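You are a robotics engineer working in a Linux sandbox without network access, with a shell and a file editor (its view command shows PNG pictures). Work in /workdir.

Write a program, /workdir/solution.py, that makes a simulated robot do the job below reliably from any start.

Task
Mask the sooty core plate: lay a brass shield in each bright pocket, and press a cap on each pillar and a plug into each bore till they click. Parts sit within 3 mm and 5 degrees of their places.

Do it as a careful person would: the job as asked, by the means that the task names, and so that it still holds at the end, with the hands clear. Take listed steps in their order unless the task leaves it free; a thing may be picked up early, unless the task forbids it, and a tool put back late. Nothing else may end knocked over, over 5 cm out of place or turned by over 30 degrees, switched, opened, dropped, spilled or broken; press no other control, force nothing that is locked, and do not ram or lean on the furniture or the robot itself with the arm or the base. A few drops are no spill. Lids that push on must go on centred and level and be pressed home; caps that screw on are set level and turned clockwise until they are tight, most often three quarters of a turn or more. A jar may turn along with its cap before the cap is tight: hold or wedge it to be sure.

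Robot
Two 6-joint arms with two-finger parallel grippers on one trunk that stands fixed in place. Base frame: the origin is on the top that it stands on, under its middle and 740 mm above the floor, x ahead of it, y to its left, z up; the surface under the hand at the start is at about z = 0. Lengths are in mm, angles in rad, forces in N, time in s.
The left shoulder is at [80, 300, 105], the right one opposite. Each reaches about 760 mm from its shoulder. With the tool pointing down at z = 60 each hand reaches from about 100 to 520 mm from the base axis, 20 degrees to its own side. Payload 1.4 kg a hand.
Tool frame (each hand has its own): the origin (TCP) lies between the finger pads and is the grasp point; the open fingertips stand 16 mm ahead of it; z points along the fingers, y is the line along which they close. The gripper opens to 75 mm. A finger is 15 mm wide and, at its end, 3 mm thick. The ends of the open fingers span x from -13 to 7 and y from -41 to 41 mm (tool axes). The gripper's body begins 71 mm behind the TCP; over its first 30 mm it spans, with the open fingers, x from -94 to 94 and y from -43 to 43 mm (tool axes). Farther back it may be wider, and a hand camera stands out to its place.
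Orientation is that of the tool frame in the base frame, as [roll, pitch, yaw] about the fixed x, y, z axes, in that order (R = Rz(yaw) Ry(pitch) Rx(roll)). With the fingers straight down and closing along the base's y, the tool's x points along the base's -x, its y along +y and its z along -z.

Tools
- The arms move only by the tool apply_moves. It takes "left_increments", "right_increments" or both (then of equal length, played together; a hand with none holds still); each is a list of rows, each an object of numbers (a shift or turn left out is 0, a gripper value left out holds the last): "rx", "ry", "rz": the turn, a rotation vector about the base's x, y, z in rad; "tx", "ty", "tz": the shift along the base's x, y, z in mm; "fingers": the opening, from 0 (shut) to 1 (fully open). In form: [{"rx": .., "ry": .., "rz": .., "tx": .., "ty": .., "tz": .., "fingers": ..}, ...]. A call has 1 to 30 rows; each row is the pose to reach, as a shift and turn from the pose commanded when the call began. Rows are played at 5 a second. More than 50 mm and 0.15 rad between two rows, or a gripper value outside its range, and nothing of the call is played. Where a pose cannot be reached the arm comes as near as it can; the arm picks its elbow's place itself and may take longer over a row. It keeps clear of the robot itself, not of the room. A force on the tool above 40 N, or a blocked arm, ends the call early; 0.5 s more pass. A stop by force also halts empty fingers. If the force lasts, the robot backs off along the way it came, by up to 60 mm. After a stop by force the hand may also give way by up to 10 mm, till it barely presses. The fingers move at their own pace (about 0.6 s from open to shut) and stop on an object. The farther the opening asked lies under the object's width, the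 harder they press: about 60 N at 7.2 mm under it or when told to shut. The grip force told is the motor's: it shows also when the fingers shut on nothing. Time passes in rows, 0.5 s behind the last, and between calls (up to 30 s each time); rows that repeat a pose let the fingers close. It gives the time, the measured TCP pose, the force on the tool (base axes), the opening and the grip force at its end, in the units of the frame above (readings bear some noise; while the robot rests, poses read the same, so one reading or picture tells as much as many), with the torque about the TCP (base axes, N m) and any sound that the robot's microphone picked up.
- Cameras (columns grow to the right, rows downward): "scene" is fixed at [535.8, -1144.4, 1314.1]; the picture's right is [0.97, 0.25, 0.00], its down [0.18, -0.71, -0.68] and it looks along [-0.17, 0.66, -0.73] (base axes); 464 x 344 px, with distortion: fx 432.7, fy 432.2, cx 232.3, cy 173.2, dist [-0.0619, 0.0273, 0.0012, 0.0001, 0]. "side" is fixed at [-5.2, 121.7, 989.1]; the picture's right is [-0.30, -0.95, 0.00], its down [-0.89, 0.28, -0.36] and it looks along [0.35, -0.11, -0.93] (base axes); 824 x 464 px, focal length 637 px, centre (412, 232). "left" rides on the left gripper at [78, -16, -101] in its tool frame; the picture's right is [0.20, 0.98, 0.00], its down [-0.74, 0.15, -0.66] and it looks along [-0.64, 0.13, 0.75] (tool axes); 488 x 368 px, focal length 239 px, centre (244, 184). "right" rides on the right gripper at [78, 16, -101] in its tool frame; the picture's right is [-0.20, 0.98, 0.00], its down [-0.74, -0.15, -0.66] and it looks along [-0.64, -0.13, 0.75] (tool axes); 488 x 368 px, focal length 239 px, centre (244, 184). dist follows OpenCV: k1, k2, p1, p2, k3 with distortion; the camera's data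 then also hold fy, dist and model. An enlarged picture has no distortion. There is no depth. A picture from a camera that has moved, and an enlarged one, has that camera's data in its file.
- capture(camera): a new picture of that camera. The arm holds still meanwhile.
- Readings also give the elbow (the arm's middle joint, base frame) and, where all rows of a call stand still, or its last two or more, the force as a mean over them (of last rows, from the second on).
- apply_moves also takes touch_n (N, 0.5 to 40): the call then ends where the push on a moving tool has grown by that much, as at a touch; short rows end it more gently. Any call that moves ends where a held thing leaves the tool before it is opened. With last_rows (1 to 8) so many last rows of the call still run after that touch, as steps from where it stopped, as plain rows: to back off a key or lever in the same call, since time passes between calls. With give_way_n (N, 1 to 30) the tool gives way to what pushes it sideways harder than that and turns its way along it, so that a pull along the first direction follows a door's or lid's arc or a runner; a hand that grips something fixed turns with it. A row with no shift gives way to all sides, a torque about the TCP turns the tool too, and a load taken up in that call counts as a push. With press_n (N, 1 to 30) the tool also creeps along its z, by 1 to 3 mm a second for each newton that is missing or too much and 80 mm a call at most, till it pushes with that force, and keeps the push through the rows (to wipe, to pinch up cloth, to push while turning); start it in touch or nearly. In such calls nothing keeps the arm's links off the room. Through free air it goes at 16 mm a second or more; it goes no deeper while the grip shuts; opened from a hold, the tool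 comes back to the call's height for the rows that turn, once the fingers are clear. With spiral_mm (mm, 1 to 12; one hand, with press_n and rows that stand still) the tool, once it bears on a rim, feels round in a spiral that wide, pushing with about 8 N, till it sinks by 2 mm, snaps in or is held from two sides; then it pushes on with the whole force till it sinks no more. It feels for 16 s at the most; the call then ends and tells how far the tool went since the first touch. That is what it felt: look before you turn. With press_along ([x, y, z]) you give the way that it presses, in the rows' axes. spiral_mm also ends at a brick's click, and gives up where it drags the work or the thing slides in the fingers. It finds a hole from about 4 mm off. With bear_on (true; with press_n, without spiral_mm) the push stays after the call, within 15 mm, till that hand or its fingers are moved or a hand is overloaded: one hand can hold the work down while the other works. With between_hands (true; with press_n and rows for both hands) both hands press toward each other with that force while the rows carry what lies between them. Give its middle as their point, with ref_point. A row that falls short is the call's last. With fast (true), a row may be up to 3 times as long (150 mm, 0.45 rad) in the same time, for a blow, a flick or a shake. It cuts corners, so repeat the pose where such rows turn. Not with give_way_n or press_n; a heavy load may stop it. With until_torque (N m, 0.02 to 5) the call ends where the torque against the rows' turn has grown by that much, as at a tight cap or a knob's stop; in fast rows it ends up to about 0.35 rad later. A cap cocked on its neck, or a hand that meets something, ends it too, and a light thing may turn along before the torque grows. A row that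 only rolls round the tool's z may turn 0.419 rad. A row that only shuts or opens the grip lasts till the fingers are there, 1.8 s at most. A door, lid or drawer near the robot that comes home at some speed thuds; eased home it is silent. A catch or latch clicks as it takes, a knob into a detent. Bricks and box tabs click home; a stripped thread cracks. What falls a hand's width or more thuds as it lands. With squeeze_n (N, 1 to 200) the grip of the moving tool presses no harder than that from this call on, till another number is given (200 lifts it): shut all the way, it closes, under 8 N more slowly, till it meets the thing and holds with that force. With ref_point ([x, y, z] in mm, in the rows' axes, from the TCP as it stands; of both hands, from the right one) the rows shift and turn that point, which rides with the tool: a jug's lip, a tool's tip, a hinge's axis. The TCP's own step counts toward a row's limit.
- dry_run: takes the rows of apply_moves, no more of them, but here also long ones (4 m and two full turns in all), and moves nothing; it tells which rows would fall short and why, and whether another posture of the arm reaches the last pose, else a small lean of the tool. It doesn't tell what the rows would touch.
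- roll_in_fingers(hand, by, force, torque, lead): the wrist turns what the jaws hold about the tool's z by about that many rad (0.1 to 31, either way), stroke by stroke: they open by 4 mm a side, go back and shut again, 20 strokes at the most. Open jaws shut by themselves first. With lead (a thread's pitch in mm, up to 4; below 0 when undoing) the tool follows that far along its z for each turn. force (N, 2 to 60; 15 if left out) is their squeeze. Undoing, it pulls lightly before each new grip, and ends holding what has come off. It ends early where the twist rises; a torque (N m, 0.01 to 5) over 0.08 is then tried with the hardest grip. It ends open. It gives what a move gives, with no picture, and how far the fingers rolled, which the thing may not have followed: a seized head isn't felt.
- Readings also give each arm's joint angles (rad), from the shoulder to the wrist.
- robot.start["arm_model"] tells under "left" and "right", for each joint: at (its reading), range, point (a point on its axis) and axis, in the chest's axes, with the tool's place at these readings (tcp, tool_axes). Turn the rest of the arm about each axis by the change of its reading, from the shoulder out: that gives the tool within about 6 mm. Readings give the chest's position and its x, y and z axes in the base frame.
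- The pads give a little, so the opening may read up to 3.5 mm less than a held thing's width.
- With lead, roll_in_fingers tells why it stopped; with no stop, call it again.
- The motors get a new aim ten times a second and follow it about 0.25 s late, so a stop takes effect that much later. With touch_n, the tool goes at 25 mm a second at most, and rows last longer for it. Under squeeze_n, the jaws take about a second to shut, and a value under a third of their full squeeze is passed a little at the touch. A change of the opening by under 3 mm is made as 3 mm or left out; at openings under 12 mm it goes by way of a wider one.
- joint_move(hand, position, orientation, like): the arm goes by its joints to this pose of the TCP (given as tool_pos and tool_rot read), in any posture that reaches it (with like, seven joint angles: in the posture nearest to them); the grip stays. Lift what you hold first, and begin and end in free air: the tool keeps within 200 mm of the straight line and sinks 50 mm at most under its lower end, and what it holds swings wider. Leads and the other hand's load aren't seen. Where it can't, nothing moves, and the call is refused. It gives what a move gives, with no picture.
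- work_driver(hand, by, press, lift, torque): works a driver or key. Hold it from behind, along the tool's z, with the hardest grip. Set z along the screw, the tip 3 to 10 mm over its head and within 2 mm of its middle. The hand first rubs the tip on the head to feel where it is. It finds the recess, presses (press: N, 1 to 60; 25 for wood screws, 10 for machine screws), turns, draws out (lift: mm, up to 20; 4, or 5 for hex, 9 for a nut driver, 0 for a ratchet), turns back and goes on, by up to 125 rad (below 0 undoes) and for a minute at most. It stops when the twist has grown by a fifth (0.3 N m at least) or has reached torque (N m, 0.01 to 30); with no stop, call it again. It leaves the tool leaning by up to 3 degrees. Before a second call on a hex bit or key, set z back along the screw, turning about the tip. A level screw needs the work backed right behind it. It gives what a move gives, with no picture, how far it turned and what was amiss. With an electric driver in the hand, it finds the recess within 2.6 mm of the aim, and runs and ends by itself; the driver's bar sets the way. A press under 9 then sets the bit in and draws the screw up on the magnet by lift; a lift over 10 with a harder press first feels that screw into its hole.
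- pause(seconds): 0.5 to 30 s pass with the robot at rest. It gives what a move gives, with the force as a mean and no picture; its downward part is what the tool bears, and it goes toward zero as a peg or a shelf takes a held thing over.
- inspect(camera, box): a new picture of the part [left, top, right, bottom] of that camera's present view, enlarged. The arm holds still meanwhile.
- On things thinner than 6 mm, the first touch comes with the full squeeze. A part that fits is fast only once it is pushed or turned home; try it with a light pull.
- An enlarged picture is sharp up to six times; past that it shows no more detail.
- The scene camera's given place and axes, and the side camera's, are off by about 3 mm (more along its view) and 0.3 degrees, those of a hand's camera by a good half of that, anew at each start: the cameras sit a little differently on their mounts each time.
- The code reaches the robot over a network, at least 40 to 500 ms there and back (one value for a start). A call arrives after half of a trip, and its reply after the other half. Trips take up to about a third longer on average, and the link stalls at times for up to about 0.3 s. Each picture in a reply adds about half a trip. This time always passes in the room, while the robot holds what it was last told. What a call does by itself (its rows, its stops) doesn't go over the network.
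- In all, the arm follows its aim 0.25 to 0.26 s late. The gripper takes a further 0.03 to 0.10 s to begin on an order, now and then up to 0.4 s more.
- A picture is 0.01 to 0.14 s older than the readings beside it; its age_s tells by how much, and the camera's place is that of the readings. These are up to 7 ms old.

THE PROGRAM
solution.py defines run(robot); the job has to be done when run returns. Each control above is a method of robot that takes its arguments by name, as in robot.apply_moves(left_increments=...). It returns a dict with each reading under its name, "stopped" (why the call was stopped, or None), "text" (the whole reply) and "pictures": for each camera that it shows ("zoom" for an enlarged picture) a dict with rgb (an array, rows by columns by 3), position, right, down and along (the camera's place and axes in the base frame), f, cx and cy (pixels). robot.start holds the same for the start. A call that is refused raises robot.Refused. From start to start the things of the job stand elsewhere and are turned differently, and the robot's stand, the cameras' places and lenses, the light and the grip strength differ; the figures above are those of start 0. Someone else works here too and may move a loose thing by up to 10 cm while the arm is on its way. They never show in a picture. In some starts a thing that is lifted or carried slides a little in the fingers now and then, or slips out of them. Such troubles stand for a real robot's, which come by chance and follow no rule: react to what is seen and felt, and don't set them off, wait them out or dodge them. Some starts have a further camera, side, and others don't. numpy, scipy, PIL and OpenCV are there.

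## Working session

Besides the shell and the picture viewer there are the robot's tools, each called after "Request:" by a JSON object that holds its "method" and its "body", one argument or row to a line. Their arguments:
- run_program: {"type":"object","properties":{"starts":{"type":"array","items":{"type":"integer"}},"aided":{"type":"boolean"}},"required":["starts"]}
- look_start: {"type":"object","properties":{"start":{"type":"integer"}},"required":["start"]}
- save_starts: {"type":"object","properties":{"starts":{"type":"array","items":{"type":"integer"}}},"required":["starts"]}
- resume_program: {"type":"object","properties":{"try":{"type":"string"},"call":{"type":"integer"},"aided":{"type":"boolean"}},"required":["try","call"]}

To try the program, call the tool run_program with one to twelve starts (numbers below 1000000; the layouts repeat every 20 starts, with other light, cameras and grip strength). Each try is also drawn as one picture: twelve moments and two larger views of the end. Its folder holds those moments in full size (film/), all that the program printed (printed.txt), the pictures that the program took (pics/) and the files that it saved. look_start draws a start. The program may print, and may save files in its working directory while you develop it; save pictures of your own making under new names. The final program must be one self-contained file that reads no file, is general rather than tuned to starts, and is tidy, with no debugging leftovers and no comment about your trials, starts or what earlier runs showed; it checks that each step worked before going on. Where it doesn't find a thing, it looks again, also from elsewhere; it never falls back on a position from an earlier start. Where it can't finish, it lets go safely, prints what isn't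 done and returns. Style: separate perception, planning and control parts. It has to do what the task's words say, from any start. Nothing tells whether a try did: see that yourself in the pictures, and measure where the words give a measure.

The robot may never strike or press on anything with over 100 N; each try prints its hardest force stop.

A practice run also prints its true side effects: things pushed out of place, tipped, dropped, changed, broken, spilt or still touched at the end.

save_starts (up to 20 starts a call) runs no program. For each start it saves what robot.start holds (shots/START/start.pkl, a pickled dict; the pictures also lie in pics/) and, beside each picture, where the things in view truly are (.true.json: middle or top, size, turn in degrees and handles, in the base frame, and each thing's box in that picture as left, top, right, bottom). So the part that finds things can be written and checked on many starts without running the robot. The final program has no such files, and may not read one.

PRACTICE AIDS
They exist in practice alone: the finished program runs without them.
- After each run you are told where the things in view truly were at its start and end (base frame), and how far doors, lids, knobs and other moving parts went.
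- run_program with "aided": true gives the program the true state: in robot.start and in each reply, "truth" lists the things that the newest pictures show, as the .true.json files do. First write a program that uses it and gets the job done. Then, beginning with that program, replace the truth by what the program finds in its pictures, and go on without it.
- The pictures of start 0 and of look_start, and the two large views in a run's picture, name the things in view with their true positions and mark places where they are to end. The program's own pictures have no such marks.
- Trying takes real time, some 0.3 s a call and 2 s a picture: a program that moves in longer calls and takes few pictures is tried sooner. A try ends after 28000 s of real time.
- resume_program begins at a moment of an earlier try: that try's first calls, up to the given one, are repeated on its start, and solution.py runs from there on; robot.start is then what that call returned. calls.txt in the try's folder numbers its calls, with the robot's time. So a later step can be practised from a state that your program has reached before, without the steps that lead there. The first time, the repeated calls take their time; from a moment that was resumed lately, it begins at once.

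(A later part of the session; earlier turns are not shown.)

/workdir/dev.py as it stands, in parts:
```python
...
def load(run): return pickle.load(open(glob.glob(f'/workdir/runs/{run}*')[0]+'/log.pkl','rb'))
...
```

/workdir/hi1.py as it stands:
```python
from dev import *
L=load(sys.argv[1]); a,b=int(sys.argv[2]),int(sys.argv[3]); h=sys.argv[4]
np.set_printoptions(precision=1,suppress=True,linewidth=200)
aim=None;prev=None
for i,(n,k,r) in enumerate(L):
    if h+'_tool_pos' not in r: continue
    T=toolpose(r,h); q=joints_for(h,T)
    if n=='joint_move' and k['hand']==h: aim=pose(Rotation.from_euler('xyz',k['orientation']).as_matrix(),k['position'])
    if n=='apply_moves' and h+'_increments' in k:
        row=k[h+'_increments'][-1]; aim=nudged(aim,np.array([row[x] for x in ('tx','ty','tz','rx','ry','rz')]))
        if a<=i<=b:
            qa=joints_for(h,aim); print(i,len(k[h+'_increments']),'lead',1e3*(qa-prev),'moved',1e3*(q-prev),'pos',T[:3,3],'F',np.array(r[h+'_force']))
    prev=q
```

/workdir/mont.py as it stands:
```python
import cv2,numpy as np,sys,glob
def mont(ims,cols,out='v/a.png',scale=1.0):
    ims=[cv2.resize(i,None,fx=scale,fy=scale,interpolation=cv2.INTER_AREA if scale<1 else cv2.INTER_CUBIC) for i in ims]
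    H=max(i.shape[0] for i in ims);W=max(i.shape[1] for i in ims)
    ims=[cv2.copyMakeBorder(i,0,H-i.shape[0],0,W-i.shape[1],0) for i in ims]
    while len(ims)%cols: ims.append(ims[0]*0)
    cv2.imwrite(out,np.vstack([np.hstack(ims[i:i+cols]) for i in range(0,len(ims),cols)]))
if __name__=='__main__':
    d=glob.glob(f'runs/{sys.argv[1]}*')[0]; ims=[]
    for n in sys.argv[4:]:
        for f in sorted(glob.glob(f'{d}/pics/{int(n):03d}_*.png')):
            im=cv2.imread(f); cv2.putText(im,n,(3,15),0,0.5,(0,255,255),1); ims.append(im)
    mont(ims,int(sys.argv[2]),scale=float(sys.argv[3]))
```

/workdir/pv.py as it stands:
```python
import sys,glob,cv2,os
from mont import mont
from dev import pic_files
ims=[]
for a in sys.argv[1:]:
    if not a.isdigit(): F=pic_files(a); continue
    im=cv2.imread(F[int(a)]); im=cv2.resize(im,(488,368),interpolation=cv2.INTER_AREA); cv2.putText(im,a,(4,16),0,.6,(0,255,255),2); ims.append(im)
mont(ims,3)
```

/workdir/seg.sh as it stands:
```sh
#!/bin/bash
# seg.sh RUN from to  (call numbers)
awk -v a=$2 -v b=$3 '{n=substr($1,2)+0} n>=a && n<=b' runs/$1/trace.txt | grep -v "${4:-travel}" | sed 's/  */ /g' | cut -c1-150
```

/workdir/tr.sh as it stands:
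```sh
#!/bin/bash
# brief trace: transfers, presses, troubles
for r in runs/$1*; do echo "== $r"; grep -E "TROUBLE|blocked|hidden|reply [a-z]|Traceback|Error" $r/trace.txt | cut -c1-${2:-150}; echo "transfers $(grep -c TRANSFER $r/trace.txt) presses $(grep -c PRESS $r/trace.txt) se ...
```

Request:
{"method": "run_program", "body": {
  "starts": [1,3,4,5,6],
  "aided": true
}}

```text
start 1: the program ran to its end; ended at 631 s after 526 calls; force stops 0; side effects: none; picture: runs/013_start1/film.png
truly, at the start (base frame, mm): oblong shield middle [256.0, -218.0, 25.0], turned -175.0 degrees; round shield middle [365.0, 201.0, 25.0], turned -112.0 degrees; pillar cap middle [427.0, 223.0, 24.0], turned -63.0 degrees; pillar cap middle [520.0, -106.0, 17.0], turned -2.0 degrees; pillar cap middle [278.0, 175.0, 24.0], turned 99.0 degrees; wide pillar cap middle [495.0, -30.0, 29.0], turned -112.0 degrees; large bore plug middle [469.0, -260.0, 27.0], turned -151.0 degrees; large bore plug middle [361.0, 288.0, 27.0], turned -18.0 degrees; small bore plug middle [484.0, 44.0, 22.0], turned 167.0 degrees; small bore plug middle [268.0, -93.0, 22.0], turned -79.0 degrees; blue t-shirt middle [343.0, -521.0, 46.0], its own corners (two of the hem, then the upper outer ends) [[386.0, -423.0, 2.0], [367.0, -455.0, 2.0], [303.0, -424.0, 31.0], [317.0, -425.0, 4.0]], the middle of its top edge [322.0, -580.0, 79.0], 12% lying open; sooty core plate middle [372.0, -20.0, 39.0], turned -90.0 degrees; blue kit board middle [372.0, -20.0, 11.0], turned -90.0 degrees
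truly, at the end (base frame, mm): oblong shield middle [372.0, 8.0, 42.0], turned -90.0 degrees; round shield middle [372.0, -48.0, 42.0], turned 76.0 degrees; pillar cap middle [420.0, 60.0, 54.0], turned 77.0 degrees; pillar cap middle [324.0, 60.0, 54.0], turned 37.0 degrees; pillar cap middle [324.0, -100.0, 54.0], turned 163.0 degrees; wide pillar cap middle [420.0, -100.0, 54.0], turned -66.0 degrees; large bore plug middle [372.0, -100.0, 37.0], turned -56.0 degrees; large bore plug middle [372.0, 60.0, 37.0], turned -35.0 degrees; small bore plug middle [422.0, -20.0, 37.0], turned 57.0 degrees; small bore plug middle [322.0, -20.0, 37.0], turned -140.0 degrees; blue t-shirt middle [343.0, -521.0, 46.0], its own corners (two of the hem, then the upper outer ends) [[386.0, -423.0, 2.0], [367.0, -455.0, 2.0], [303.0, -424.0, 31.0], [317.0, -425.0, 4.0]], the middle of its top edge [322.0, -580.0, 79.0], 12% lying open; folded blue t-shirt middle [381.0, -799.0, 29.0], turned -89.0 degrees; folded blue t-shirt middle [398.0, -794.0, 9.0], turned -91.0 degrees
All ten parts are seated.
cpu 50

start 3: the program ran to its end; ended at 1453 s after 1389 calls; force stops 0; side effects: none; picture: runs/013_start3/film.png
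truly, at the start (base frame, mm): oblong shield middle [380.0, -263.0, 25.0], turned 73.0 degrees; round shield middle [380.0, 208.0, 25.0], turned -90.0 degrees; pillar cap middle [465.0, 231.0, 24.0], turned -136.0 degrees; pillar cap middle [424.0, -160.0, 24.0], turned -33.0 degrees; pillar cap middle [361.0, 261.0, 24.0], turned -36.0 degrees; wide pillar cap middle [532.0, -12.0, 15.0], turned 92.0 degrees; large bore plug middle [285.0, -235.0, 27.0], turned 2.0 degrees; large bore plug middle [308.0, 193.0, 27.0], turned 98.0 degrees; small bore plug middle [481.0, 41.0, 22.0], turned 86.0 degrees; small bore plug middle [309.0, -314.0, 22.0], turned 169.0 degrees; blue t-shirt middle [343.0, -521.0, 46.0], its own corners (two of the hem, then the upper outer ends) [[386.0, -423.0, 2.0], [367.0, -455.0, 2.0], [303.0, -424.0, 31.0], [317.0, -425.0, 4.0]], the middle of its top edge [322.0, -580.0, 79.0], 12% lying open; sooty core plate middle [372.0, -20.0, 39.0], turned -90.0 degrees; blue kit board middle [372.0, -20.0, 11.0], turned -90.0 degrees
truly, at the end (base frame, mm): oblong shield middle [373.0, 7.0, 42.0], turned 90.0 degrees; round shield middle [373.0, -48.0, 42.0], turned 61.0 degrees; pillar cap middle [420.0, 60.0, 54.0], turned -143.0 degrees; pillar cap middle [324.0, -100.0, 54.0], turned -87.0 degrees; pillar cap middle [324.0, 60.0, 54.0], turned 166.0 degrees; wide pillar cap middle [420.0, -100.0, 54.0], turned -89.0 degrees; large bore plug middle [372.0, -100.0, 37.0], turned -122.0 degrees; large bore plug middle [372.0, 60.0, 37.0], turned -14.0 degrees; small bore plug middle [322.0, -20.0, 37.0], turned 84.0 degrees; small bore plug middle [422.0, -20.0, 37.0], turned -154.0 degrees; blue t-shirt middle [343.0, -521.0, 46.0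], its own corners (two of the hem, then the upper outer ends) [[386.0, -423.0, 2.0], [367.0, -455.0, 2.0], [303.0, -424.0, 31.0], [317.0, -425.0, 4.0]], the middle of its top edge [322.0, -580.0, 79.0], 12% lying open; folded blue t-shirt middle [381.0, -799.0, 29.0], turned -89.0 degrees; folded blue t-shirt middle [398.0, -794.0, 9.0], turned -91.0 degrees
All ten parts are seated.
cpu 92

start 4: the program ran to its end; ended at 694 s after 557 calls; force stops 0; side effects: none; picture: runs/013_start4/film.png
truly, at the start (base frame, mm): oblong shield middle [264.0, -259.0, 25.0], turned 96.0 degrees; round shield middle [158.0, 25.0, 25.0], turned -138.0 degrees; pillar cap middle [381.0, 242.0, 24.0], turned -19.0 degrees; pillar cap middle [383.0, -120.0, 24.0], turned 154.0 degrees; pillar cap middle [280.0, 199.0, 24.0], turned -77.0 degrees; wide pillar cap middle [225.0, 140.0, 29.0], turned -43.0 degrees; large bore plug middle [327.0, -249.0, 27.0], turned 164.0 degrees; large bore plug middle [264.0, 257.0, 27.0], turned 33.0 degrees; small bore plug middle [315.0, -164.0, 22.0], turned -101.0 degrees; small bore plug middle [202.0, -295.0, 27.0], turned -90.0 degrees; blue t-shirt middle [243.0, -521.0, 46.0], its own corners (two of the hem, then the upper outer ends) [[286.0, -423.0, 2.0], [267.0, -455.0, 2.0], [203.0, -424.0, 31.0], [217.0, -425.0, 4.0]], the middle of its top edge [222.0, -580.0, 79.0], 12% lying open; sooty core plate middle [272.0, -20.0, 39.0], turned -90.0 degrees; blue kit board middle [272.0, -20.0, 11.0], turned -90.0 degrees
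truly, at the end (base frame, mm): 
All ten parts are seated.
cpu 50

start 5: the program ran to its end; ended at 706 s after 550 calls; force stops 0; side effects: none; picture: runs/013_start5/film.png
truly, at the start (base frame, mm): oblong shield middle [339.0, -258.0, 25.0], turned -14.0 degrees; round shield middle [330.0, 258.0, 25.0], turned -90.0 degrees; pillar cap middle [410.0, 312.0, 24.0], turned -87.0 degrees; pillar cap middle [393.0, -113.0, 24.0], turned 110.0 degrees; pillar cap middle [218.0, 210.0, 24.0], turned 93.0 degrees; wide pillar cap middle [428.0, 81.0, 29.0], turned -61.0 degrees; large bore plug middle [280.0, -249.0, 27.0], turned -96.0 degrees; large bore plug middle [305.0, 319.0, 27.0], turned 100.0 degrees; small bore plug middle [302.0, -108.0, 22.0], turned 59.0 degrees; small bore plug middle [241.0, -222.0, 22.0], turned 59.0 degrees; blue t-shirt middle [293.0, -471.0, 46.0], its own corners (two of the hem, then the upper outer ends) [[336.0, -373.0, 2.0], [317.0, -405.0, 2.0], [253.0, -374.0, 31.0], [267.0, -375.0, 4.0]], the middle of its top edge [272.0, -530.0, 79.0], 12% lying open; sooty core plate middle [322.0, 30.0, 39.0], turned -90.0 degrees; blue kit board middle [322.0, 30.0, 11.0], turned -90.0 degrees
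truly, at the end (base frame, mm): oblong shield middle [322.0, 58.0, 42.0], turned 91.0 degrees; round shield middle [321.0, 2.0, 42.0], turned 29.0 degrees; pillar cap middle [370.0, 110.0, 54.0], turned 101.0 degrees; pillar cap middle [274.0, 110.0, 54.0], turned 79.0 degrees; pillar cap middle [274.0, -50.0, 54.0], turned -87.0 degrees; wide pillar cap middle [370.0, -50.0, 54.0], turned -94.0 degrees; large bore plug middle [322.0, -50.0, 37.0], turned -80.0 degrees; large bore plug middle [322.0, 110.0, 37.0], turned 29.0 degrees; small bore plug middle [272.0, 30.0, 37.0], turned -161.0 degrees; small bore plug middle [372.0, 30.0, 37.0], turned 160.0 degrees; blue t-shirt middle [293.0, -471.0, 46.0], its own corners (two of the hem, then the upper outer ends) [[336.0, -373.0, 2.0], [317.0, -405.0, 2.0], [253.0, -374.0, 31.0], [267.0, -375.0, 4.0]], the middle of its top edge [272.0, -530.0, 79.0], 12% lying open; folded blue t-shirt middle [331.0, -749.0, 29.0], turned -89.0 degrees; folded blue t-shirt middle [348.0, -744.0, 9.0], turned -91.0 degrees
All ten parts are seated.
cpu 52

start 6: the program ran to its end; ended at 768 s after 512 calls; force stops 0; side effects: none; picture: runs/013_start6/film.png
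truly, at the start (base frame, mm): oblong shield middle [261.0, -118.0, 25.0], turned 82.0 degrees; round shield middle [313.0, 284.0, 25.0], turned 167.0 degrees; pillar cap middle [216.0, 210.0, 24.0], turned 55.0 degrees; pillar cap middle [384.0, -138.0, 24.0], turned -36.0 degrees; pillar cap middle [213.0, 61.0, 24.0], turned -31.0 degrees; wide pillar cap middle [426.0, 193.0, 29.0], turned 149.0 degrees; large bore plug middle [244.0, -218.0, 27.0], turned 173.0 degrees; large bore plug middle [229.0, 289.0, 27.0], turned 25.0 degrees; small bore plug middle [463.0, -74.0, 14.0], turned -26.0 degrees; small bore plug middle [282.0, -203.0, 22.0], turned 90.0 degrees; blue t-shirt middle [293.0, -471.0, 46.0], its own corners (two of the hem, then the upper outer ends) [[336.0, -373.0, 2.0], [317.0, -405.0, 2.0], [253.0, -374.0, 31.0], [267.0, -375.0, 4.0]], the middle of its top edge [272.0, -530.0, 79.0], 12% lying open; sooty core plate middle [322.0, 30.0, 39.0], turned -90.0 degrees; blue kit board middle [322.0, 30.0, 11.0], turned -90.0 degrees
truly, at the end (base frame, mm): oblong shield middle [322.0, 58.0, 42.0], turned 90.0 degrees; round shield middle [322.0, 1.0, 42.0], turned 143.0 degrees; pillar cap middle [274.0, 110.0, 54.0], turned 106.0 degrees; pillar cap middle [274.0, -50.0, 54.0], turned -85.0 degrees; pillar cap middle [370.0, 110.0, 54.0], turned 101.0 degrees; wide pillar cap middle [370.0, -50.0, 54.0], turned -179.0 degrees; large bore plug middle [322.0, -50.0, 37.0], turned -157.0 degrees; large bore plug middle [322.0, 110.0, 37.0], turned 19.0 degrees; small bore plug middle [372.0, 30.0, 37.0], turned -117.0 degrees; small bore plug middle [272.0, 30.0, 37.0], turned -164.0 degrees; blue t-shirt middle [293.0, -471.0, 46.0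], its own corners (two of the hem, then the upper outer ends) [[336.0, -373.0, 2.0], [317.0, -405.0, 2.0], [253.0, -374.0, 31.0], [267.0, -375.0, 4.0]], the middle of its top edge [272.0, -530.0, 79.0], 12% lying open; folded blue t-shirt middle [331.0, -749.0, 29.0], turned -89.0 degrees; folded blue t-shirt middle [348.0, -744.0, 9.0], turned -91.0 degrees
All ten parts are seated.
cpu 49
```

```bash
cd /workdir; ./tr.sh 013 130; for r in runs/013*; do echo == $r; grep -E "PRESS|\] press|held" $r/trace.txt | sed 's/  */ /g' | cut -c1-110 | awk '/PRESS small/{p=1} p' | head -24; done
```

```text
== runs/013_start1
transfers 12 presses 8 searches 1
== runs/013_start3
[48 p30 t66]   reply stopped in row 5 (left hand): the held thing left the tool; the commanded pose is now the measured one stoppe
[48 p30 t66] TROUBLE the left arm stopped in row 5 (left hand): the held thing left the tool; the commanded pose is now the measur
[104 p53 t124]   reply stopped in row 5 (right hand): the held thing left the tool; the commanded pose is now the measured one sto
[104 p53 t124] TROUBLE the right arm stopped in row 5 (right hand): the held thing left the tool; the commanded pose is now the me
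[367 p147 t426] TROUBLE the cap has not gone home
[389 p154 t451] TROUBLE the cap has not gone home
[515 p182 t583] blocked [ 3.42 -1.75 29.5 ] 2.20 [ 0.2 -0.5 -0.3]
[548 p188 t612] blocked [ 1.11 -2.92 28.05] 1.15 [-4.1  2.7  2.5]
[581 p194 t639] blocked [ 4.91 -0.26 29.58] 2.64 [-1.6 -0.5  1.3]
[614 p200 t666] blocked [ 2.06 -1.46 28.25] 1.25 [ 0.4  0.  -0.9]
[637 p203 t685] blocked [ 3.43 -4.56 29.97] 2.96 [ 5.3  0.3 -0.6]
[670 p209 t711] blocked [ 5.77  0.92 30.09] 2.70 [1.8 1.9 2.6]
[672 p209 t714] TROUBLE the cap does not go onto its seat
[868 p264 t933] blocked [ 3.74 -2.98 14.82] 1.55 [ 5.2 -2.7  1.2]
[901 p270 t961] blocked [ 6.3  -4.24 14.54] 0.86 [ 1.5 -0.9  0.3]
[934 p276 t988] blocked [ 2.63 -3.55 14.24] 1.75 [ 2.8 -1.8  0.9]
[967 p282 t1016] blocked [ 4.34 -3.94 13.8 ] 1.85 [-2.   1.1 -0.3]
[1000 p288 t1043] blocked [ 8.04 -4.63 14.82] 1.75 [ 3.1 -2.2  0.5]
[1018 p291 t1060] blocked [ 0.53 -3.83 14.25] 1.15 [ 3.4 -1.9  2.3]
[1020 p291 t1062] TROUBLE the large plug does not go onto its seat
[1074 p304 t1116] blocked [ 3.88 -5.71 15.63] 1.42 [-0.5  0.9 -0.1]
[1180 p337 t1234] blocked [ 0.56 -0.21 12.68] 0.17 [-2.7 -2.7  2.5]
[1199 p340 t1249] blocked [ 2.84  3.15 13.29] 0.47 [-1.8 -1.7  1.8]
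[1327 p372 t1387] blocked [ 2.61 -4.28 14.39] 0.89 [ 1.7 -1.6  2.1]
[1344 p375 t1400] blocked [ 3.51 -4.49 14.09] 0.90 [ 1.2 -1.2  0.3]
transfers 19 presses 10 searches 0
== runs/013_start4
[375 p167 t451] TROUBLE the small plug is not where it was
[519 p218 t644] TROUBLE the small plug does not show in the fingers as it should
transfers 14 presses 8 searches 0
== runs/013_start5
transfers 14 presses 8 searches 0
== runs/013_start6
transfers 12 presses 8 searches 0
== runs/013_start1
[435 p196 t515] PRESS small plug left 0.50 32.00 -0.00
[443 p199 t527] held [-1.15 0.2 0.33] 18.50 58.30
[444 p199 t529] press 9.00 [-0.75 0.3 32.13] [-0.4 -0.2 9. ]
[445 p199 t531] press 15.00 [-1.09 0.15 26.54] [ 2.1 -2.6 14.6]
[451 p202 t535] pressed [ 0.26 0.14 -0.17]
[498 p220 t593] press 7.00 [-1.46 0.88 2.8 ] [-2.9 0.9 7. ]
[504 p222 t598] PRESS small plug left 0.71 32.00 -5.00
[514 p225 t613] held [ 0.96 0.12 -0.1 ] 18.50 57.90
[515 p225 t616] press 9.00 [ 1.15 1.78 31.09] [ 3.4 -2. 9.8]
[516 p225 t618] press 15.00 [-0.07 2.81 28.38] [ 1.5 -0.3 15.8]
[517 p225 t620] press 21.00 [-2.16 3.49 21.72] [ 1. -1.4 19.6]
[523 p228 t624] pressed [-0.11 0.1 -0.03]
== runs/013_start3
[1214 p345 t1261] PRESS small plug right 0.68 32.00 -5.00
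[1229 p348 t1278] held [ 1.14 -0.23 -0.34] 18.50 58.60
[1230 p348 t1280] press 9.00 [-0.96 -0.41 31.95] [ 1.8 1.6 10.8]
[1231 p348 t1282] press 15.00 [-1.84 -1.75 26.1 ] [ 0.2 0.6 13.7]
[1237 p351 t1286] pressed [ 0.09 0.01 -0.06]
[1360 p378 t1416] press 7.00 [-1.1 0.01 3.76] [-2. 1.8 7.1]
[1366 p380 t1421] PRESS small plug right 0.57 32.00 -0.00
[1377 p383 t1437] held [0.08 0.6 0.42] 18.50 58.90
[1378 p383 t1439] press 9.00 [ 0.98 -0.94 33.85] [0.4 0.6 9.6]
[1379 p383 t1440] press 15.00 [ 0.82 -0.96 31.75] [ 0.8 1. 15.9]
[1380 p383 t1442] press 21.00 [ 0.57 -1.07 27.33] [-1.3 -1.3 20.1]
[1386 p386 t1446] pressed [ 0.29 -0.08 0.12]
== runs/013_start4
[434 p188 t525] PRESS small plug left 0.47 32.00 -0.00
[443 p191 t540] held [-0.03 0.21 -0.19] 18.60 51.90
[444 p191 t542] press 9.00 [ 0.91 1.17 33.48] [ 0.3 -0.5 8.6]
[445 p191 t544] press 15.00 [ 1.43 1.37 31.1 ] [-0.5 1.4 14.2]
[446 p191 t546] press 21.00 [ 1.04 0.99 25.3 ] [ 0.9 -1.4 19.9]
[452 p194 t549] pressed [ 0.3 0.23 -0.19]
[529 p221 t655] PRESS small plug right 0.47 32.00 -0.00
[542 p224 t673] held [-0.58 0.06 0.28] 18.60 51.60
[543 p224 t675] press 9.00 [-0.87 3.37 28.06] [1.8 0.2 9.9]
[544 p224 t676] press 15.00 [-1.27 3.17 27.35] [-1.2 -1. 15. ]
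[545 p224 t678] press 21.00 [-0.96 2.77 26.65] [-0.4 -1.4 21. ]
[546 p224 t680] press 26.00 [-1.74 1.66 24.95] [-0.2 -1. 26. ]
[547 p224 t681] press 31.00 [-2.4 0.85 20.63] [ 0.3 -0.1 30.3]
[548 p224 t683] press 35.00 [-2.57 0.91 15.12] [ 2. 0.8 34.8]
[554 p227 t687] pressed [ 0.28 0.99 -0. ]
== runs/013_start5
[461 p199 t585] PRESS small plug left 0.47 32.00 -0.00
[470 p202 t600] held [-0.72 0.04 -0.38] 18.40 57.90
[471 p202 t602] press 9.00 [-0.43 0.35 32.53] [ 0.4 -1. 9.7]
[472 p202 t603] press 15.00 [-0.09 0.21 27.21] [-0.2 0.6 14. ]
[478 p205 t607] pressed [ 0.23 0.11 -0.05]
[522 p223 t668] press 7.00 [-1.21 -0.13 3.88] [0.7 0. 6.5]
[528 p225 t674] PRESS small plug left 0.47 32.00 -0.00
[539 p228 t691] held [ 0.78 -0.17 -0.51] 18.40 58.10
[540 p228 t693] press 9.00 [ 0.39 1. 31.65] [ 2.3 -1. 11. ]
[541 p228 t695] press 15.00 [ 0.02 1.43 26.62] [-0.6 0.9 13.5]
[547 p231 t699] pressed [ 0.13 0.17 -0.3 ]
== runs/013_start6
[425 p190 t626] PRESS small plug left 0.47 32.00 -0.00
[433 p193 t643] held [-0.19 -1.54 -1.28] 18.40 49.70
[434 p193 t645] press 9.00 [ 3.03 -0.33 31.3 ] [-1. 1. 9.2]
[435 p193 t647] press 15.00 [ 2.93 -0.82 29.87] [-1.5 1.7 14.5]
[436 p193 t648] press 21.00 [ 2.23 -0.95 25.13] [-0.4 -1.1 21. ]
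[442 p196 t653] pressed [0.23 0.22 0.75]
[485 p214 t724] press 7.00 [-0.25 -1.72 3.78] [-1. -0.7 7.3]
[491 p216 t731] PRESS small plug left 0.65 32.00 -0.00
[500 p219 t749] held [ 0.17 -0.47 -0.13] 18.50 49.30
[501 p219 t751] press 9.00 [ 0.41 0.19 32.85] [ 0.4 1. 10.9]
[502 p219 t753] press 15.00 [-0.29 -0.02 30.91] [-2.7 1.6 14.1]
[503 p219 t755] press 21.00 [-0.67 0.43 26.54] [-0.2 0.1 19.6]
[509 p222 t760] pressed [-0.05 0.1 0.12]
```

View /workdir/runs/013_start4/film.png

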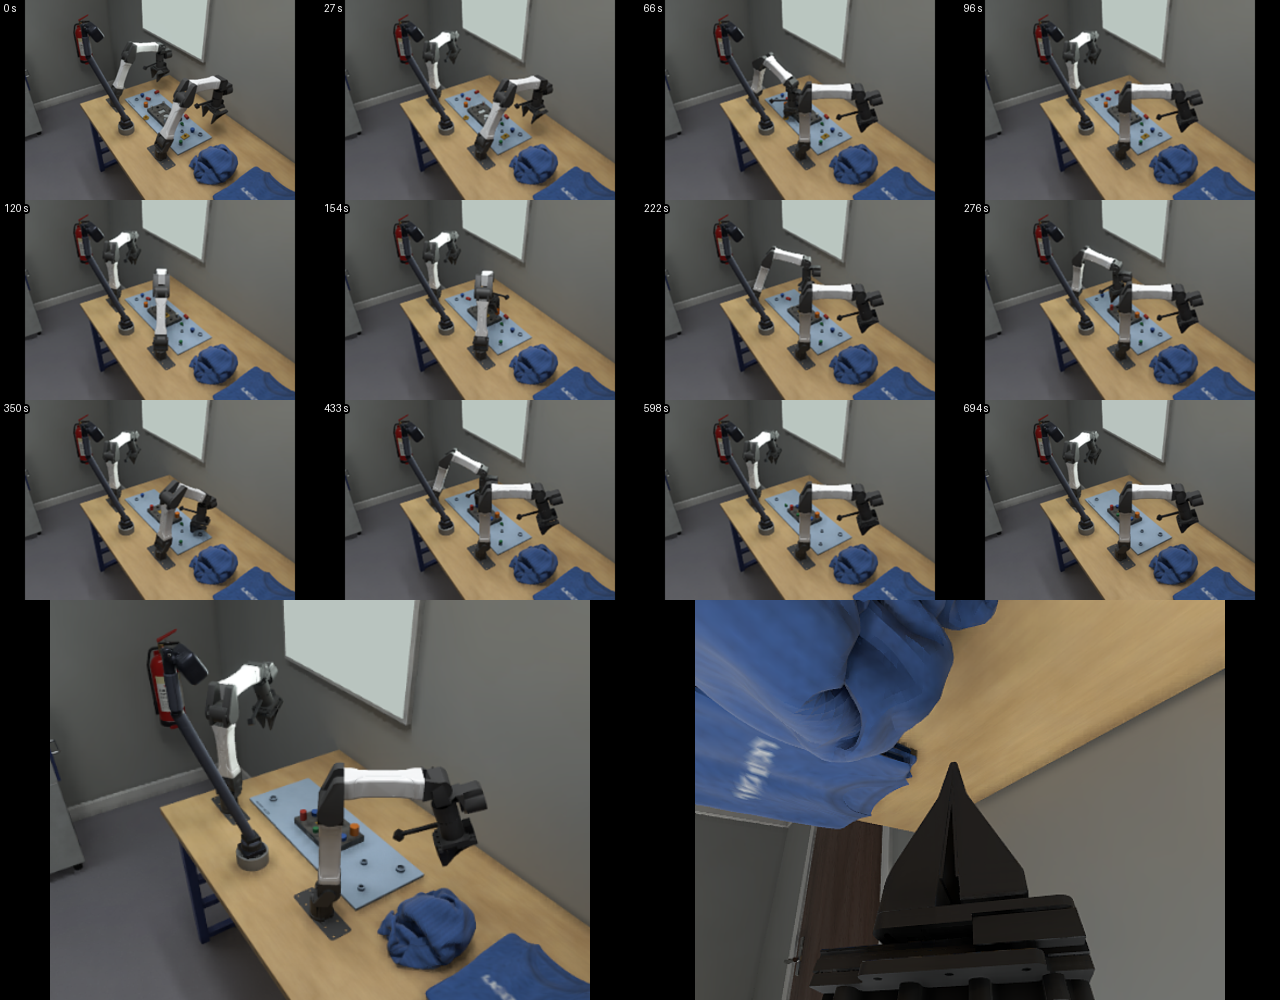

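```bash
cd /workdir; ./seg.sh 013_start3 330 520 "travel\|  fit" | cut -c1-130; python hi1.py 013_start3 480 516 right
```

```text
[333 p135 t393] look left 0.87 303.13 [-0.12 -0.17 -0.49]
[334 p136 t393] load [ 0.2 -0.04 -0.29] [-0.09 0.49 -0.1 ] gap 23.00
[334 p136 t393] over seat [-1.35 0.76 27.98] 2.25
[335 p136 t394] entered [ 0.73 -1.15 25.64] 1.99 [0.4 0.1 1.9]
[336 p136 t396] sunk [ 7.41 -2.84 22.92] 1.16 [-0.9 2.5 6.2]
[337 p136 t398] press 7.00 [ 7.76 -0.82 19.04] [-3.6 3.3 9.6]
[342 p137 t404] look left 0.77 145.36 [-0.4 -0.24 -0.25]
[343 p138 t404] again cap [-5.82 0.71 8.1 ] 6.10
[344 p139 t404] identify cap [-44.38 79.06 75.43] 12.35 False
[346 p140 t410] look left 0.91 214.31 [-0.97 -1.01 -0.13]
[347 p141 t410] again cap [-0.64 -0.16 0.02] 12.80
[347 p141 t410] settled [-48.55 79.96 59.23] 12.80 0.63
[347 p141 t410] PRESS cap left 0.63 0.00 -0.00
[350 p143 t412] look left 0.83 279.73 [-0.08 -0.42 0.12]
[351 p144 t412] again cap [0.13 0.23 0.35] 12.73
[351 p144 t412] settled [-48.39 80.25 59.58] 12.73 0.85
[362 p144 t423] press 9.00 [ 9.98 -4.3 53.44] [ 1.2 -0.9 10.9]
[366 p146 t426] look left 0.94 323.71 [-0.4 -0.51 0.06]
[367 p147 t426] again cap [-0.36 -0.42 -0.2 ] 12.19
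[367 p147 t426] settled [-48.51 80.03 59.35] 12.19 0.83
[367 p147 t426] pressed [-0.51 0.03 22.25]
[367 p147 t426] TROUBLE the cap has not gone home
[370 p148 t429] look left 0.94 223.57 [-0.14 -0.21 0.14]
[370 p148 t429] PRESS cap left 0.68 0.00 -0.00
[374 p150 t438] look left 0.86 389.58 [0.17 0.49 0.06]
[375 p151 t438] again cap [-0.12 0.14 -0.6 ] 12.16
[375 p151 t438] settled [-48.62 80.15 58.75] 12.16 0.80
[384 p151 t448] press 9.00 [ 7.03 -9.27 52.18] [-1.1 1.6 8.7]
[388 p153 t451] look left 0.86 388.65 [0.94 1.09 0.17]
[389 p154 t451] again cap [-1.5 -0.99 -1.09] 10.86
[389 p154 t451] settled [-48.6 80.47 57.58] 10.86 0.82
[389 p154 t451] pressed [-0.6 0.47 20.48]
[389 p154 t451] TROUBLE the cap has not gone home
[392 p155 t454] look left 0.87 305.47 [0.97 1.19 0.05]
[392 p155 t454] PRESS cap left 0.10 36.00 5.00
[395 p157 t460] look left 0.87 447.84 [-0.22 -0.14 -0.17]
[396 p158 t460] again cap [0.07 0.05 0.71] 10.58
[396 p158 t460] settled [-48.49 80.46 58.28] 10.58 0.88
[415 p158 t477] held [-0.63 2.26 -2.1 ] 22.40 59.10
[416 p158 t478] press 9.00 [ 3.19 -1.62 49.16] [-1.8 0.2 6.2]
[417 p158 t480] press 15.00 [ 3.5 -1.09 47.86] [-5.4 3.3 15.1]
[418 p158 t482] reply None heard: snap
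[418 p158 t482] press 21.00 [ 1.69 -0.92 30.16] [ 0. 0.7 14.6]
[423 p160 t486] look left 0.85 399.92 [ 0.16 -0.21 -0.22]
[424 p161 t486] again cap [ -1.23 2.14 -20.87] 0.17
[424 p161 t486] settled [-47.99 80.07 37.12] 0.17 0.87
[424 p161 t486] pressed [0.01 0.07 0.02]
[424 p161 t486] TRANSFER cap left 6.45 from [ 94.29 250.73 23.97] 90.00 lean 5.00 5.00 to None [ 45. 159.51 34.37] 
[426 p162 t491] look left 0.95 82.28 [-0.13 -0.61 -0.39]
[427 p163 t491] again cap [-1.82 -1.96 -0.4 ] 89.04
[427 p163 t491] settled [ 78.87 258.75 23.99] 90.00 0.90
[441 p163 t504] at grasp False [-2.69 1.78 1.92 -0. -0.02 -0. ]
[442 p163 t505] shut 23.00 28.50
[444 p164 t507] look left 0.94 83.75 [-0.03 1.19 -0.06]
[445 p165 t507] load [-1.57 -0.03 0.97] [-0.12 -0.28 -0.33] gap 23.00
[448 p166 t515] look left 0.90 97.92 [-0.4 0.54 -0.33]
[449 p167 t515] load [-0.07 0.05 0.12] [ 0.53 -0.19 -0.04] gap 23.00
[455 p167 t521] down [-1.06 1.63 0.8 0.01 0. 0. ]
[459 p168 t525] look left 0.83 91.39 [ 0.08 0.38 -0.1 ]
[460 p169 t525] again cap [ 0.37 -0.04 0.02] 89.72
[460 p169 t525] settled [ 46.63 136.03 23.98] 90.00 0.79
[460 p169 t525] TRANSFER cap left 3.47 from [ 46.55 152.65 23.98] 90.00 lean 30.00 -60.00 to [48. 80. 37.1] [48. 88.16 80.97] 
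[463 p170 t534] look left 0.78 195.40 [-0.33 -0.22 0.07]
[464 p171 t534] again cap [ 0.44 -1.26 -0.23] 90.83
[464 p171 t534] settled [ 46.85 135.12 24. ] 90.00 0.76
[475 p171 t545] at grasp False [-1.85 2.84 -1.11 -0.01 -0. 0.01]
[476 p171 t546] shut 23.00 28.00
[478 p172 t547] look left 0.85 186.03 [ 0.26 0.94 -0.14]
[479 p173 t547] load [-1.23 -0.12 -0.06] [-0.1 1.1 -0.34] gap 22.70
[483 p175 t558] look left 0.74 300.55 [-0.49 -0.62 0.04]
[484 p176 t558] load [-0.15 0.04 0.08] [-0.55 -0.12 0.33] gap 22.70
[484 p176 t558] over seat [ 1.21 -3.34 32.24] 0.66
[494 p178 t566] look left 0.77 315.01 [0. 0.13 0.2 ]
[495 p179 t566] load [-0.05 0.02 0.07] [-0.36 -0.19 0.23] gap 22.70
[495 p179 t566] over seat [ 1.61 -1.34 30.63] 0.38
[504 p181 t572] look left 0.76 317.77 [0.63 0.89 0.09]
[505 p182 t572] load [ 0.01 0.01 -0.05] [-0.32 -0.03 0.21] gap 22.70
[505 p182 t572] over seat [ 4.52 -1.12 29.64] 1.03
[515 p182 t583] blocked [ 3.42 -1.75 29.5 ] 2.20 [ 0.2 -0.5 -0.3]
```

```bash
cd /workdir; ./seg.sh 013_start4 495 535 "travel" | cut -c1-130
```

```text
[497 p208 t624] look left 0.74 161.51 [0.7 0.04 0.19]
[498 p209 t624] load [-0.93 0.22 1.19] [ 0.2 -0.65 -0.13] gap 18.60
[498 p209 t624] fit 0.45 0.88
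[498 p209 t624] over seat [ 1.73 -0.46 22.37] 0.62
[501 p211 t626] look left 0.70 142.86 [ 0.68 0.24 -0.22]
[502 p212 t626] load [0.25 0.35 0. ] [ 0.11 -0.16 -0.01] gap 18.60
[502 p212 t626] fit 0.38 0.90
[502 p212 t626] over seat [-0.07 0.61 15.26] 0.88
[503 p212 t627] entered [-0.15 0.41 10.45] 0.46 [-2.6 1.4 0.6]
[504 p212 t629] sunk [0.9 0.74 4.19] 1.17 [ 3.4 -0.2 -0.2]
[508 p213 t632] look left 0.84 133.49 [-0.17 -0.09 0. ]
[509 p214 t632] again small plug [ -1.6 -0.91 -11.72] 1.66
[509 p214 t632] fit 0.71 0.95
[509 p214 t632] settled [50.02 0.02 13.97] 1.66 0.71
[509 p214 t632] TRANSFER small plug left 2.35 from [49.63 -0.14 28.47] 1.66 lean -0.00 -0.00 to [50. 0. 22.] [49. 0. 61.] 
[511 p215 t637] look left 0.94 109.51 [-0.35 0.02 0.19]
[512 p216 t637] again small plug [2.52 0.93 8.22] 0.57
[512 p216 t637] fit 0.61 0.90
[512 p216 t637] settled [52.14 0.65 22.19] 0.57 0.61
[515 p216 t642] at grasp True [ 0.73 -0.45 -0.64 -0. -0.01 0. ]
[516 p216 t643] shut 18.90 24.40
[518 p217 t644] look left 0.96 111.06 [ 0.13 -0.2 0.45]
[519 p218 t644] load [-0.18 -0.14 -0.5 ] [ 0.03 0.36 -0. ] gap 18.90
[519 p218 t644] fit 0.25 0.86
[519 p218 t644] TROUBLE the small plug does not show in the fingers as it should
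[527 p219 t655] look left 0.96 109.04 [0.15 0.35 0.09]
[528 p220 t655] again small plug [ 0.19 -0.29 -0.33] 0.74
[528 p220 t655] fit 0.50 0.91
[528 p220 t655] settled [50.07 2.77 22.32] 0.74 0.50
[529 p221 t655] look left 0.96 108.40 [0.15 0.32 0.08]
[529 p221 t655] PRESS small plug right 0.47 32.00 -0.00
[533 p223 t664] look right 0.92 133.18 [-0.38 0.81 0.13]
[534 p224 t664] again small plug [ 0.31 -0.45 0.1 ] 1.96
[534 p224 t664] fit 0.58 0.90
[534 p224 t664] settled [50.88 2.48 22.42] 1.96 0.58
```

```bash
cd /workdir; python - <<'E'
from dev import *
L=load('013_start4')
for i,(n,k,r) in enumerate(L):
    if i>=470 and r.get('truth'):
        t=[(x['name'][:5],np.round(x.get('middle',[0,0,0]),1).tolist()) for x in r['truth'] if 'small' in x['name']]
        print(i,n,t)
    if i>=470 and r.get('heard'): print(i,r['heard'])
E
python pv.py 013_start4 208 209 212 213 214 216 218 220 227
```

```text
470 capture [('small', [0, 0, 0]), ('small', [0, 0, 0])]
471 inspect [('small', [0, 0, 0]), ('small', [0, 0, 0])]
472 apply_moves [('small', [0, 0, 0]), ('small', [0, 0, 0])]
473 capture [('small', [0, 0, 0]), ('small', [0, 0, 0])]
474 inspect [('small', [0, 0, 0]), ('small', [0, 0, 0])]
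475 apply_moves [('small', [0, 0, 0]), ('small', [0, 0, 0])]
476 apply_moves [('small', [0, 0, 0]), ('small', [0, 0, 0])]
477 apply_moves [('small', [0, 0, 0]), ('small', [0, 0, 0])]
478 apply_moves [('small', [0, 0, 0]), ('small', [0, 0, 0])]
479 apply_moves [('small', [0, 0, 0]), ('small', [0, 0, 0])]
480 capture [('small', [0, 0, 0]), ('small', [0, 0, 0])]
481 inspect [('small', [0, 0, 0]), ('small', [0, 0, 0])]
482 apply_moves [('small', [0, 0, 0]), ('small', [0, 0, 0])]
483 apply_moves [('small', [0, 0, 0]), ('small', [0, 0, 0])]
484 apply_moves [('small', [0, 0, 0]), ('small', [0, 0, 0])]
485 capture [('small', [0, 0, 0]), ('small', [0, 0, 0])]
486 inspect [('small', [0, 0, 0]), ('small', [0, 0, 0])]
487 apply_moves [('small', [0, 0, 0]), ('small', [0, 0, 0])]
488 apply_moves [('small', [0, 0, 0]), ('small', [0, 0, 0])]
489 apply_moves [('small', [0, 0, 0]), ('small', [0, 0, 0])]
490 apply_moves [('small', [0, 0, 0]), ('small', [0, 0, 0])]
491 apply_moves [('small', [0, 0, 0]), ('small', [0, 0, 0])]
492 capture [('small', [0, 0, 0]), ('small', [0, 0, 0])]
493 inspect [('small', [0, 0, 0]), ('small', [0, 0, 0])]
494 apply_moves [('small', [0, 0, 0]), ('small', [0, 0, 0])]
495 apply_moves [('small', [0, 0, 0]), ('small', [0, 0, 0])]
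496 capture [('small', [0, 0, 0]), ('small', [0, 0, 0])]
497 inspect [('small', [0, 0, 0]), ('small', [0, 0, 0])]
498 inspect [('small', [0, 0, 0]), ('small', [0, 0, 0])]
499 apply_moves [('small', [0, 0, 0]), ('small', [0, 0, 0])]
500 capture [('small', [0, 0, 0]), ('small', [0, 0, 0])]
501 inspect [('small', [0, 0, 0]), ('small', [0, 0, 0])]
502 inspect [('small', [0, 0, 0]), ('small', [0, 0, 0])]
503 apply_moves [('small', [0, 0, 0]), ('small', [0, 0, 0])]
504 apply_moves [('small', [0, 0, 0]), ('small', [0, 0, 0])]
505 apply_moves [('small', [0, 0, 0]), ('small', [0, 0, 0])]
506 apply_moves [('small', [0, 0, 0]), ('small', [0, 0, 0])]
507 apply_moves [('small', [0, 0, 0]), ('small', [0, 0, 0])]
508 capture [('small', [0, 0, 0]), ('small', [0, 0, 0])]
509 inspect [('small', [0, 0, 0]), ('small', [0, 0, 0])]
510 apply_moves [('small', [0, 0, 0]), ('small', [0, 0, 0])]
511 capture [('small', [0, 0, 0]), ('small', [0, 0, 0])]
512 inspect [('small', [0, 0, 0]), ('small', [0, 0, 0])]
513 apply_moves [('small', [0, 0, 0]), ('small', [0, 0, 0])]
514 apply_moves [('small', [0, 0, 0]), ('small', [0, 0, 0])]
515 apply_moves [('small', [0, 0, 0]), ('small', [0, 0, 0])]
516 apply_moves [('small', [0, 0, 0]), ('small', [0, 0, 0])]
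517 apply_moves [('small', [0, 0, 0]), ('small', [0, 0, 0])]
518 capture [('small', [0, 0, 0]), ('small', [0, 0, 0])]
519 inspect [('small', [0, 0, 0]), ('small', [0, 0, 0])]
520 apply_moves [('small', [0, 0, 0]), ('small', [0, 0, 0])]
521 apply_moves [('small', [0, 0, 0]), ('small', [0, 0, 0])]
522 apply_moves [('small', [0, 0, 0]), ('small', [0, 0, 0])]
523 apply_moves [('small', [0, 0, 0]), ('small', [0, 0, 0])]
524 apply_moves [('small', [0, 0, 0]), ('small', [0, 0, 0])]
525 apply_moves [('small', [0, 0, 0]), ('small', [0, 0, 0])]
526 apply_moves [('small', [0, 0, 0]), ('small', [0, 0, 0])]
527 capture [('small', [0, 0, 0]), ('small', [0, 0, 0])]
528 inspect [('small', [0, 0, 0]), ('small', [0, 0, 0])]
529 capture [('small', [0, 0, 0]), ('small', [0, 0, 0])]
530 apply_moves [('small', [0, 0, 0]), ('small', [0, 0, 0])]
531 apply_moves [('small', [0, 0, 0]), ('small', [0, 0, 0])]
532 capture [('small', [0, 0, 0]), ('small', [0, 0, 0])]
533 inspect [('small', [0, 0, 0]), ('small', [0, 0, 0])]
534 inspect [('small', [0, 0, 0]), ('small', [0, 0, 0])]
535 apply_moves [('small', [0, 0, 0]), ('small', [0, 0, 0])]
536 apply_moves [('small', [0, 0, 0]), ('small', [0, 0, 0])]
537 apply_moves [('small', [0, 0, 0]), ('small', [0, 0, 0])]
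538 apply_moves [('small', [0, 0, 0]), ('small', [0, 0, 0])]
539 apply_moves [('small', [0, 0, 0]), ('small', [0, 0, 0])]
540 apply_moves [('small', [0, 0, 0]), ('small', [0, 0, 0])]
541 apply_moves [('small', [0, 0, 0]), ('small', [0, 0, 0])]
542 apply_moves [('small', [0, 0, 0]), ('small', [0, 0, 0])]
543 apply_moves [('small', [0, 0, 0]), ('small', [0, 0, 0])]
544 apply_moves [('small', [0, 0, 0]), ('small', [0, 0, 0])]
545 apply_moves [('small', [0, 0, 0]), ('small', [0, 0, 0])]
546 apply_moves [('small', [0, 0, 0]), ('small', [0, 0, 0])]
547 apply_moves [('small', [0, 0, 0]), ('small', [0, 0, 0])]
548 apply_moves [('small', [0, 0, 0]), ('small', [0, 0, 0])]
549 apply_moves [('small', [0, 0, 0]), ('small', [0, 0, 0])]
```

View /workdir/v/a.png

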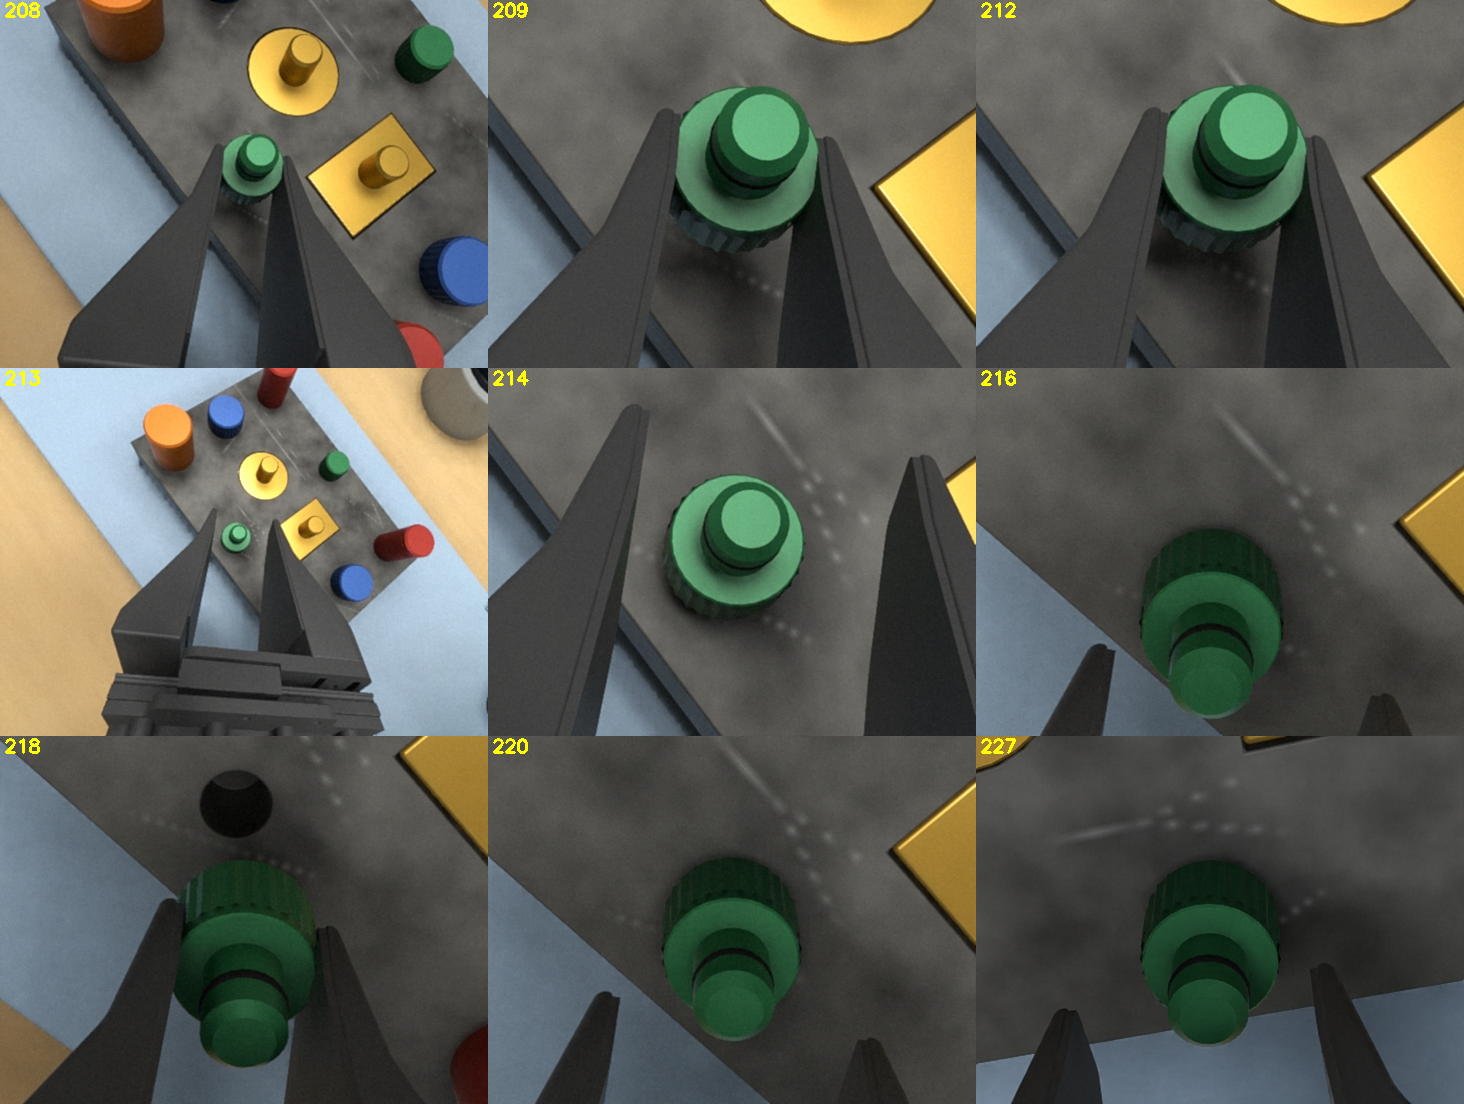

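```bash
cd /workdir; python - <<'E'
from dev import *
L=load('013_start4')
for i in (470,509,512,528,554,556): print(i,[{k:v for k,v in x.items() if k not in ('box','name')} for x in L[i][2].get('truth',[]) if 'small' in x['name']])
E
./seg.sh 013_start4 452 497 "look\|  fit" | cut -c1-140
```

```text
470 [{'centre': [222.0, -20.0, 37.0], 'size': [20.0, 20.0, 29.0], 'yaw': -118.0, 'tilt': 0, 'foot_top_z': [22.0, 51.0]}, {'centre': [198.0, -297.0, 57.0], 'size': [20.0, 20.0, 29.0], 'yaw': -92.0, 'tilt': 7, 'foot_top_z': [41.0, 73.0]}]
509 [{'centre': [222.0, -20.0, 37.0], 'size': [20.0, 20.0, 29.0], 'yaw': -118.0, 'tilt': 0, 'foot_top_z': [22.0, 51.0]}, {'centre': [324.0, -19.0, 51.0], 'size': [20.0, 20.0, 29.0], 'yaw': -146.0, 'tilt': 180, 'foot_top_z': [36.0, 65.0]}]
512 [{'centre': [222.0, -20.0, 37.0], 'size': [20.0, 20.0, 29.0], 'yaw': -118.0, 'tilt': 0, 'foot_top_z': [22.0, 51.0]}, {'centre': [324.0, -19.0, 51.0], 'size': [20.0, 20.0, 29.0], 'yaw': -146.0, 'tilt': 180, 'foot_top_z': [36.0, 65.0]}]
528 [{'centre': [222.0, -20.0, 37.0], 'size': [20.0, 20.0, 29.0], 'yaw': -118.0, 'tilt': 0, 'foot_top_z': [22.0, 51.0]}, {'centre': [322.0, -17.0, 51.0], 'size': [20.0, 20.0, 29.0], 'yaw': -146.0, 'tilt': 180, 'foot_top_z': [36.0, 65.0]}]
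554 []
556 []
[452 p194 t549] again small plug [-0.11 -0.4 -6.78] 0.37
[452 p194 t549] settled [-49.7 0.23 21.81] 0.37 0.74
[452 p194 t549] pressed [ 0.3 0.23 -0.19]
[452 p194 t549] TRANSFER small plug right 9.32 from [ -69.74 -275.06 37.24] 170.68 lean -35.96 40.00 to None [-44.66 156.26 31.52] 
[453 p194 t556] travel left [ 6.7 12.22 -18.48 11.88 5.47 9.54]
[454 p194 t562] travel right [ 4.01 -8.47 -5.07 16.5 -8.11 8.57]
[456 p196 t562] again small plug [ 0.72 -0.6 -3.03] 170.52
[456 p196 t562] settled [ -71.22 -276.59 48.51] 170.52 0.51
[467 p196 t573] at grasp False [ 0.96 1.08 -2.34 0.01 -0.01 -0. ]
[468 p196 t574] shut 20.80 25.70
[471 p198 t576] load [ 1.22 -0.68 -1.5 ] [ 0.34 0. -0.21] gap 18.90
[472 p198 t583] travel right [ 1.98 7.99 -11.16 11.98 6.55 0.63]
[474 p200 t583] load [-0.03 -0.08 -0.19] [ 0.12 2.55 -0.05] gap 18.90
[476 p200 t587] down [ 0.31 -0.61 -0.15 0.01 -0. -0. ]
[481 p202 t590] again small plug [-2.41 -3.91 0.57] 98.76
[481 p202 t590] settled [-53.43 136.77 26.41] 98.76 0.53
[481 p202 t590] TRANSFER small plug left 4.93 from [-49.02 150.4 24.2 ] 98.76 lean 48.76 -50.00 to [50. 0. 22.] [54.96 4.96 58.19] 
[482 p202 t598] travel right [-3.89 0.64 -0.44 0.38 2.72 -2.13]
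[484 p202 t606] travel left [ 3.46 -13.37 5.03 7.67 3.03 8.69]
[486 p204 t606] again small plug [ 0.9 -0.15 -1.88] 92.13
[486 p204 t606] settled [-51.77 136.68 22.5 ] 90.00 0.62
[489 p204 t610] at grasp True [ 1.02 -0.58 -0.2 -0. -0. 0. ]
[490 p204 t611] shut 18.60 25.80
[493 p206 t613] load [-0.33 -0.04 1.09] [ 0.47 -0.03 -0.45] gap 18.60
[495 p206 t624] travel left [ -0. 20.84 -23.21 15.24 0.84 -7.29]
```

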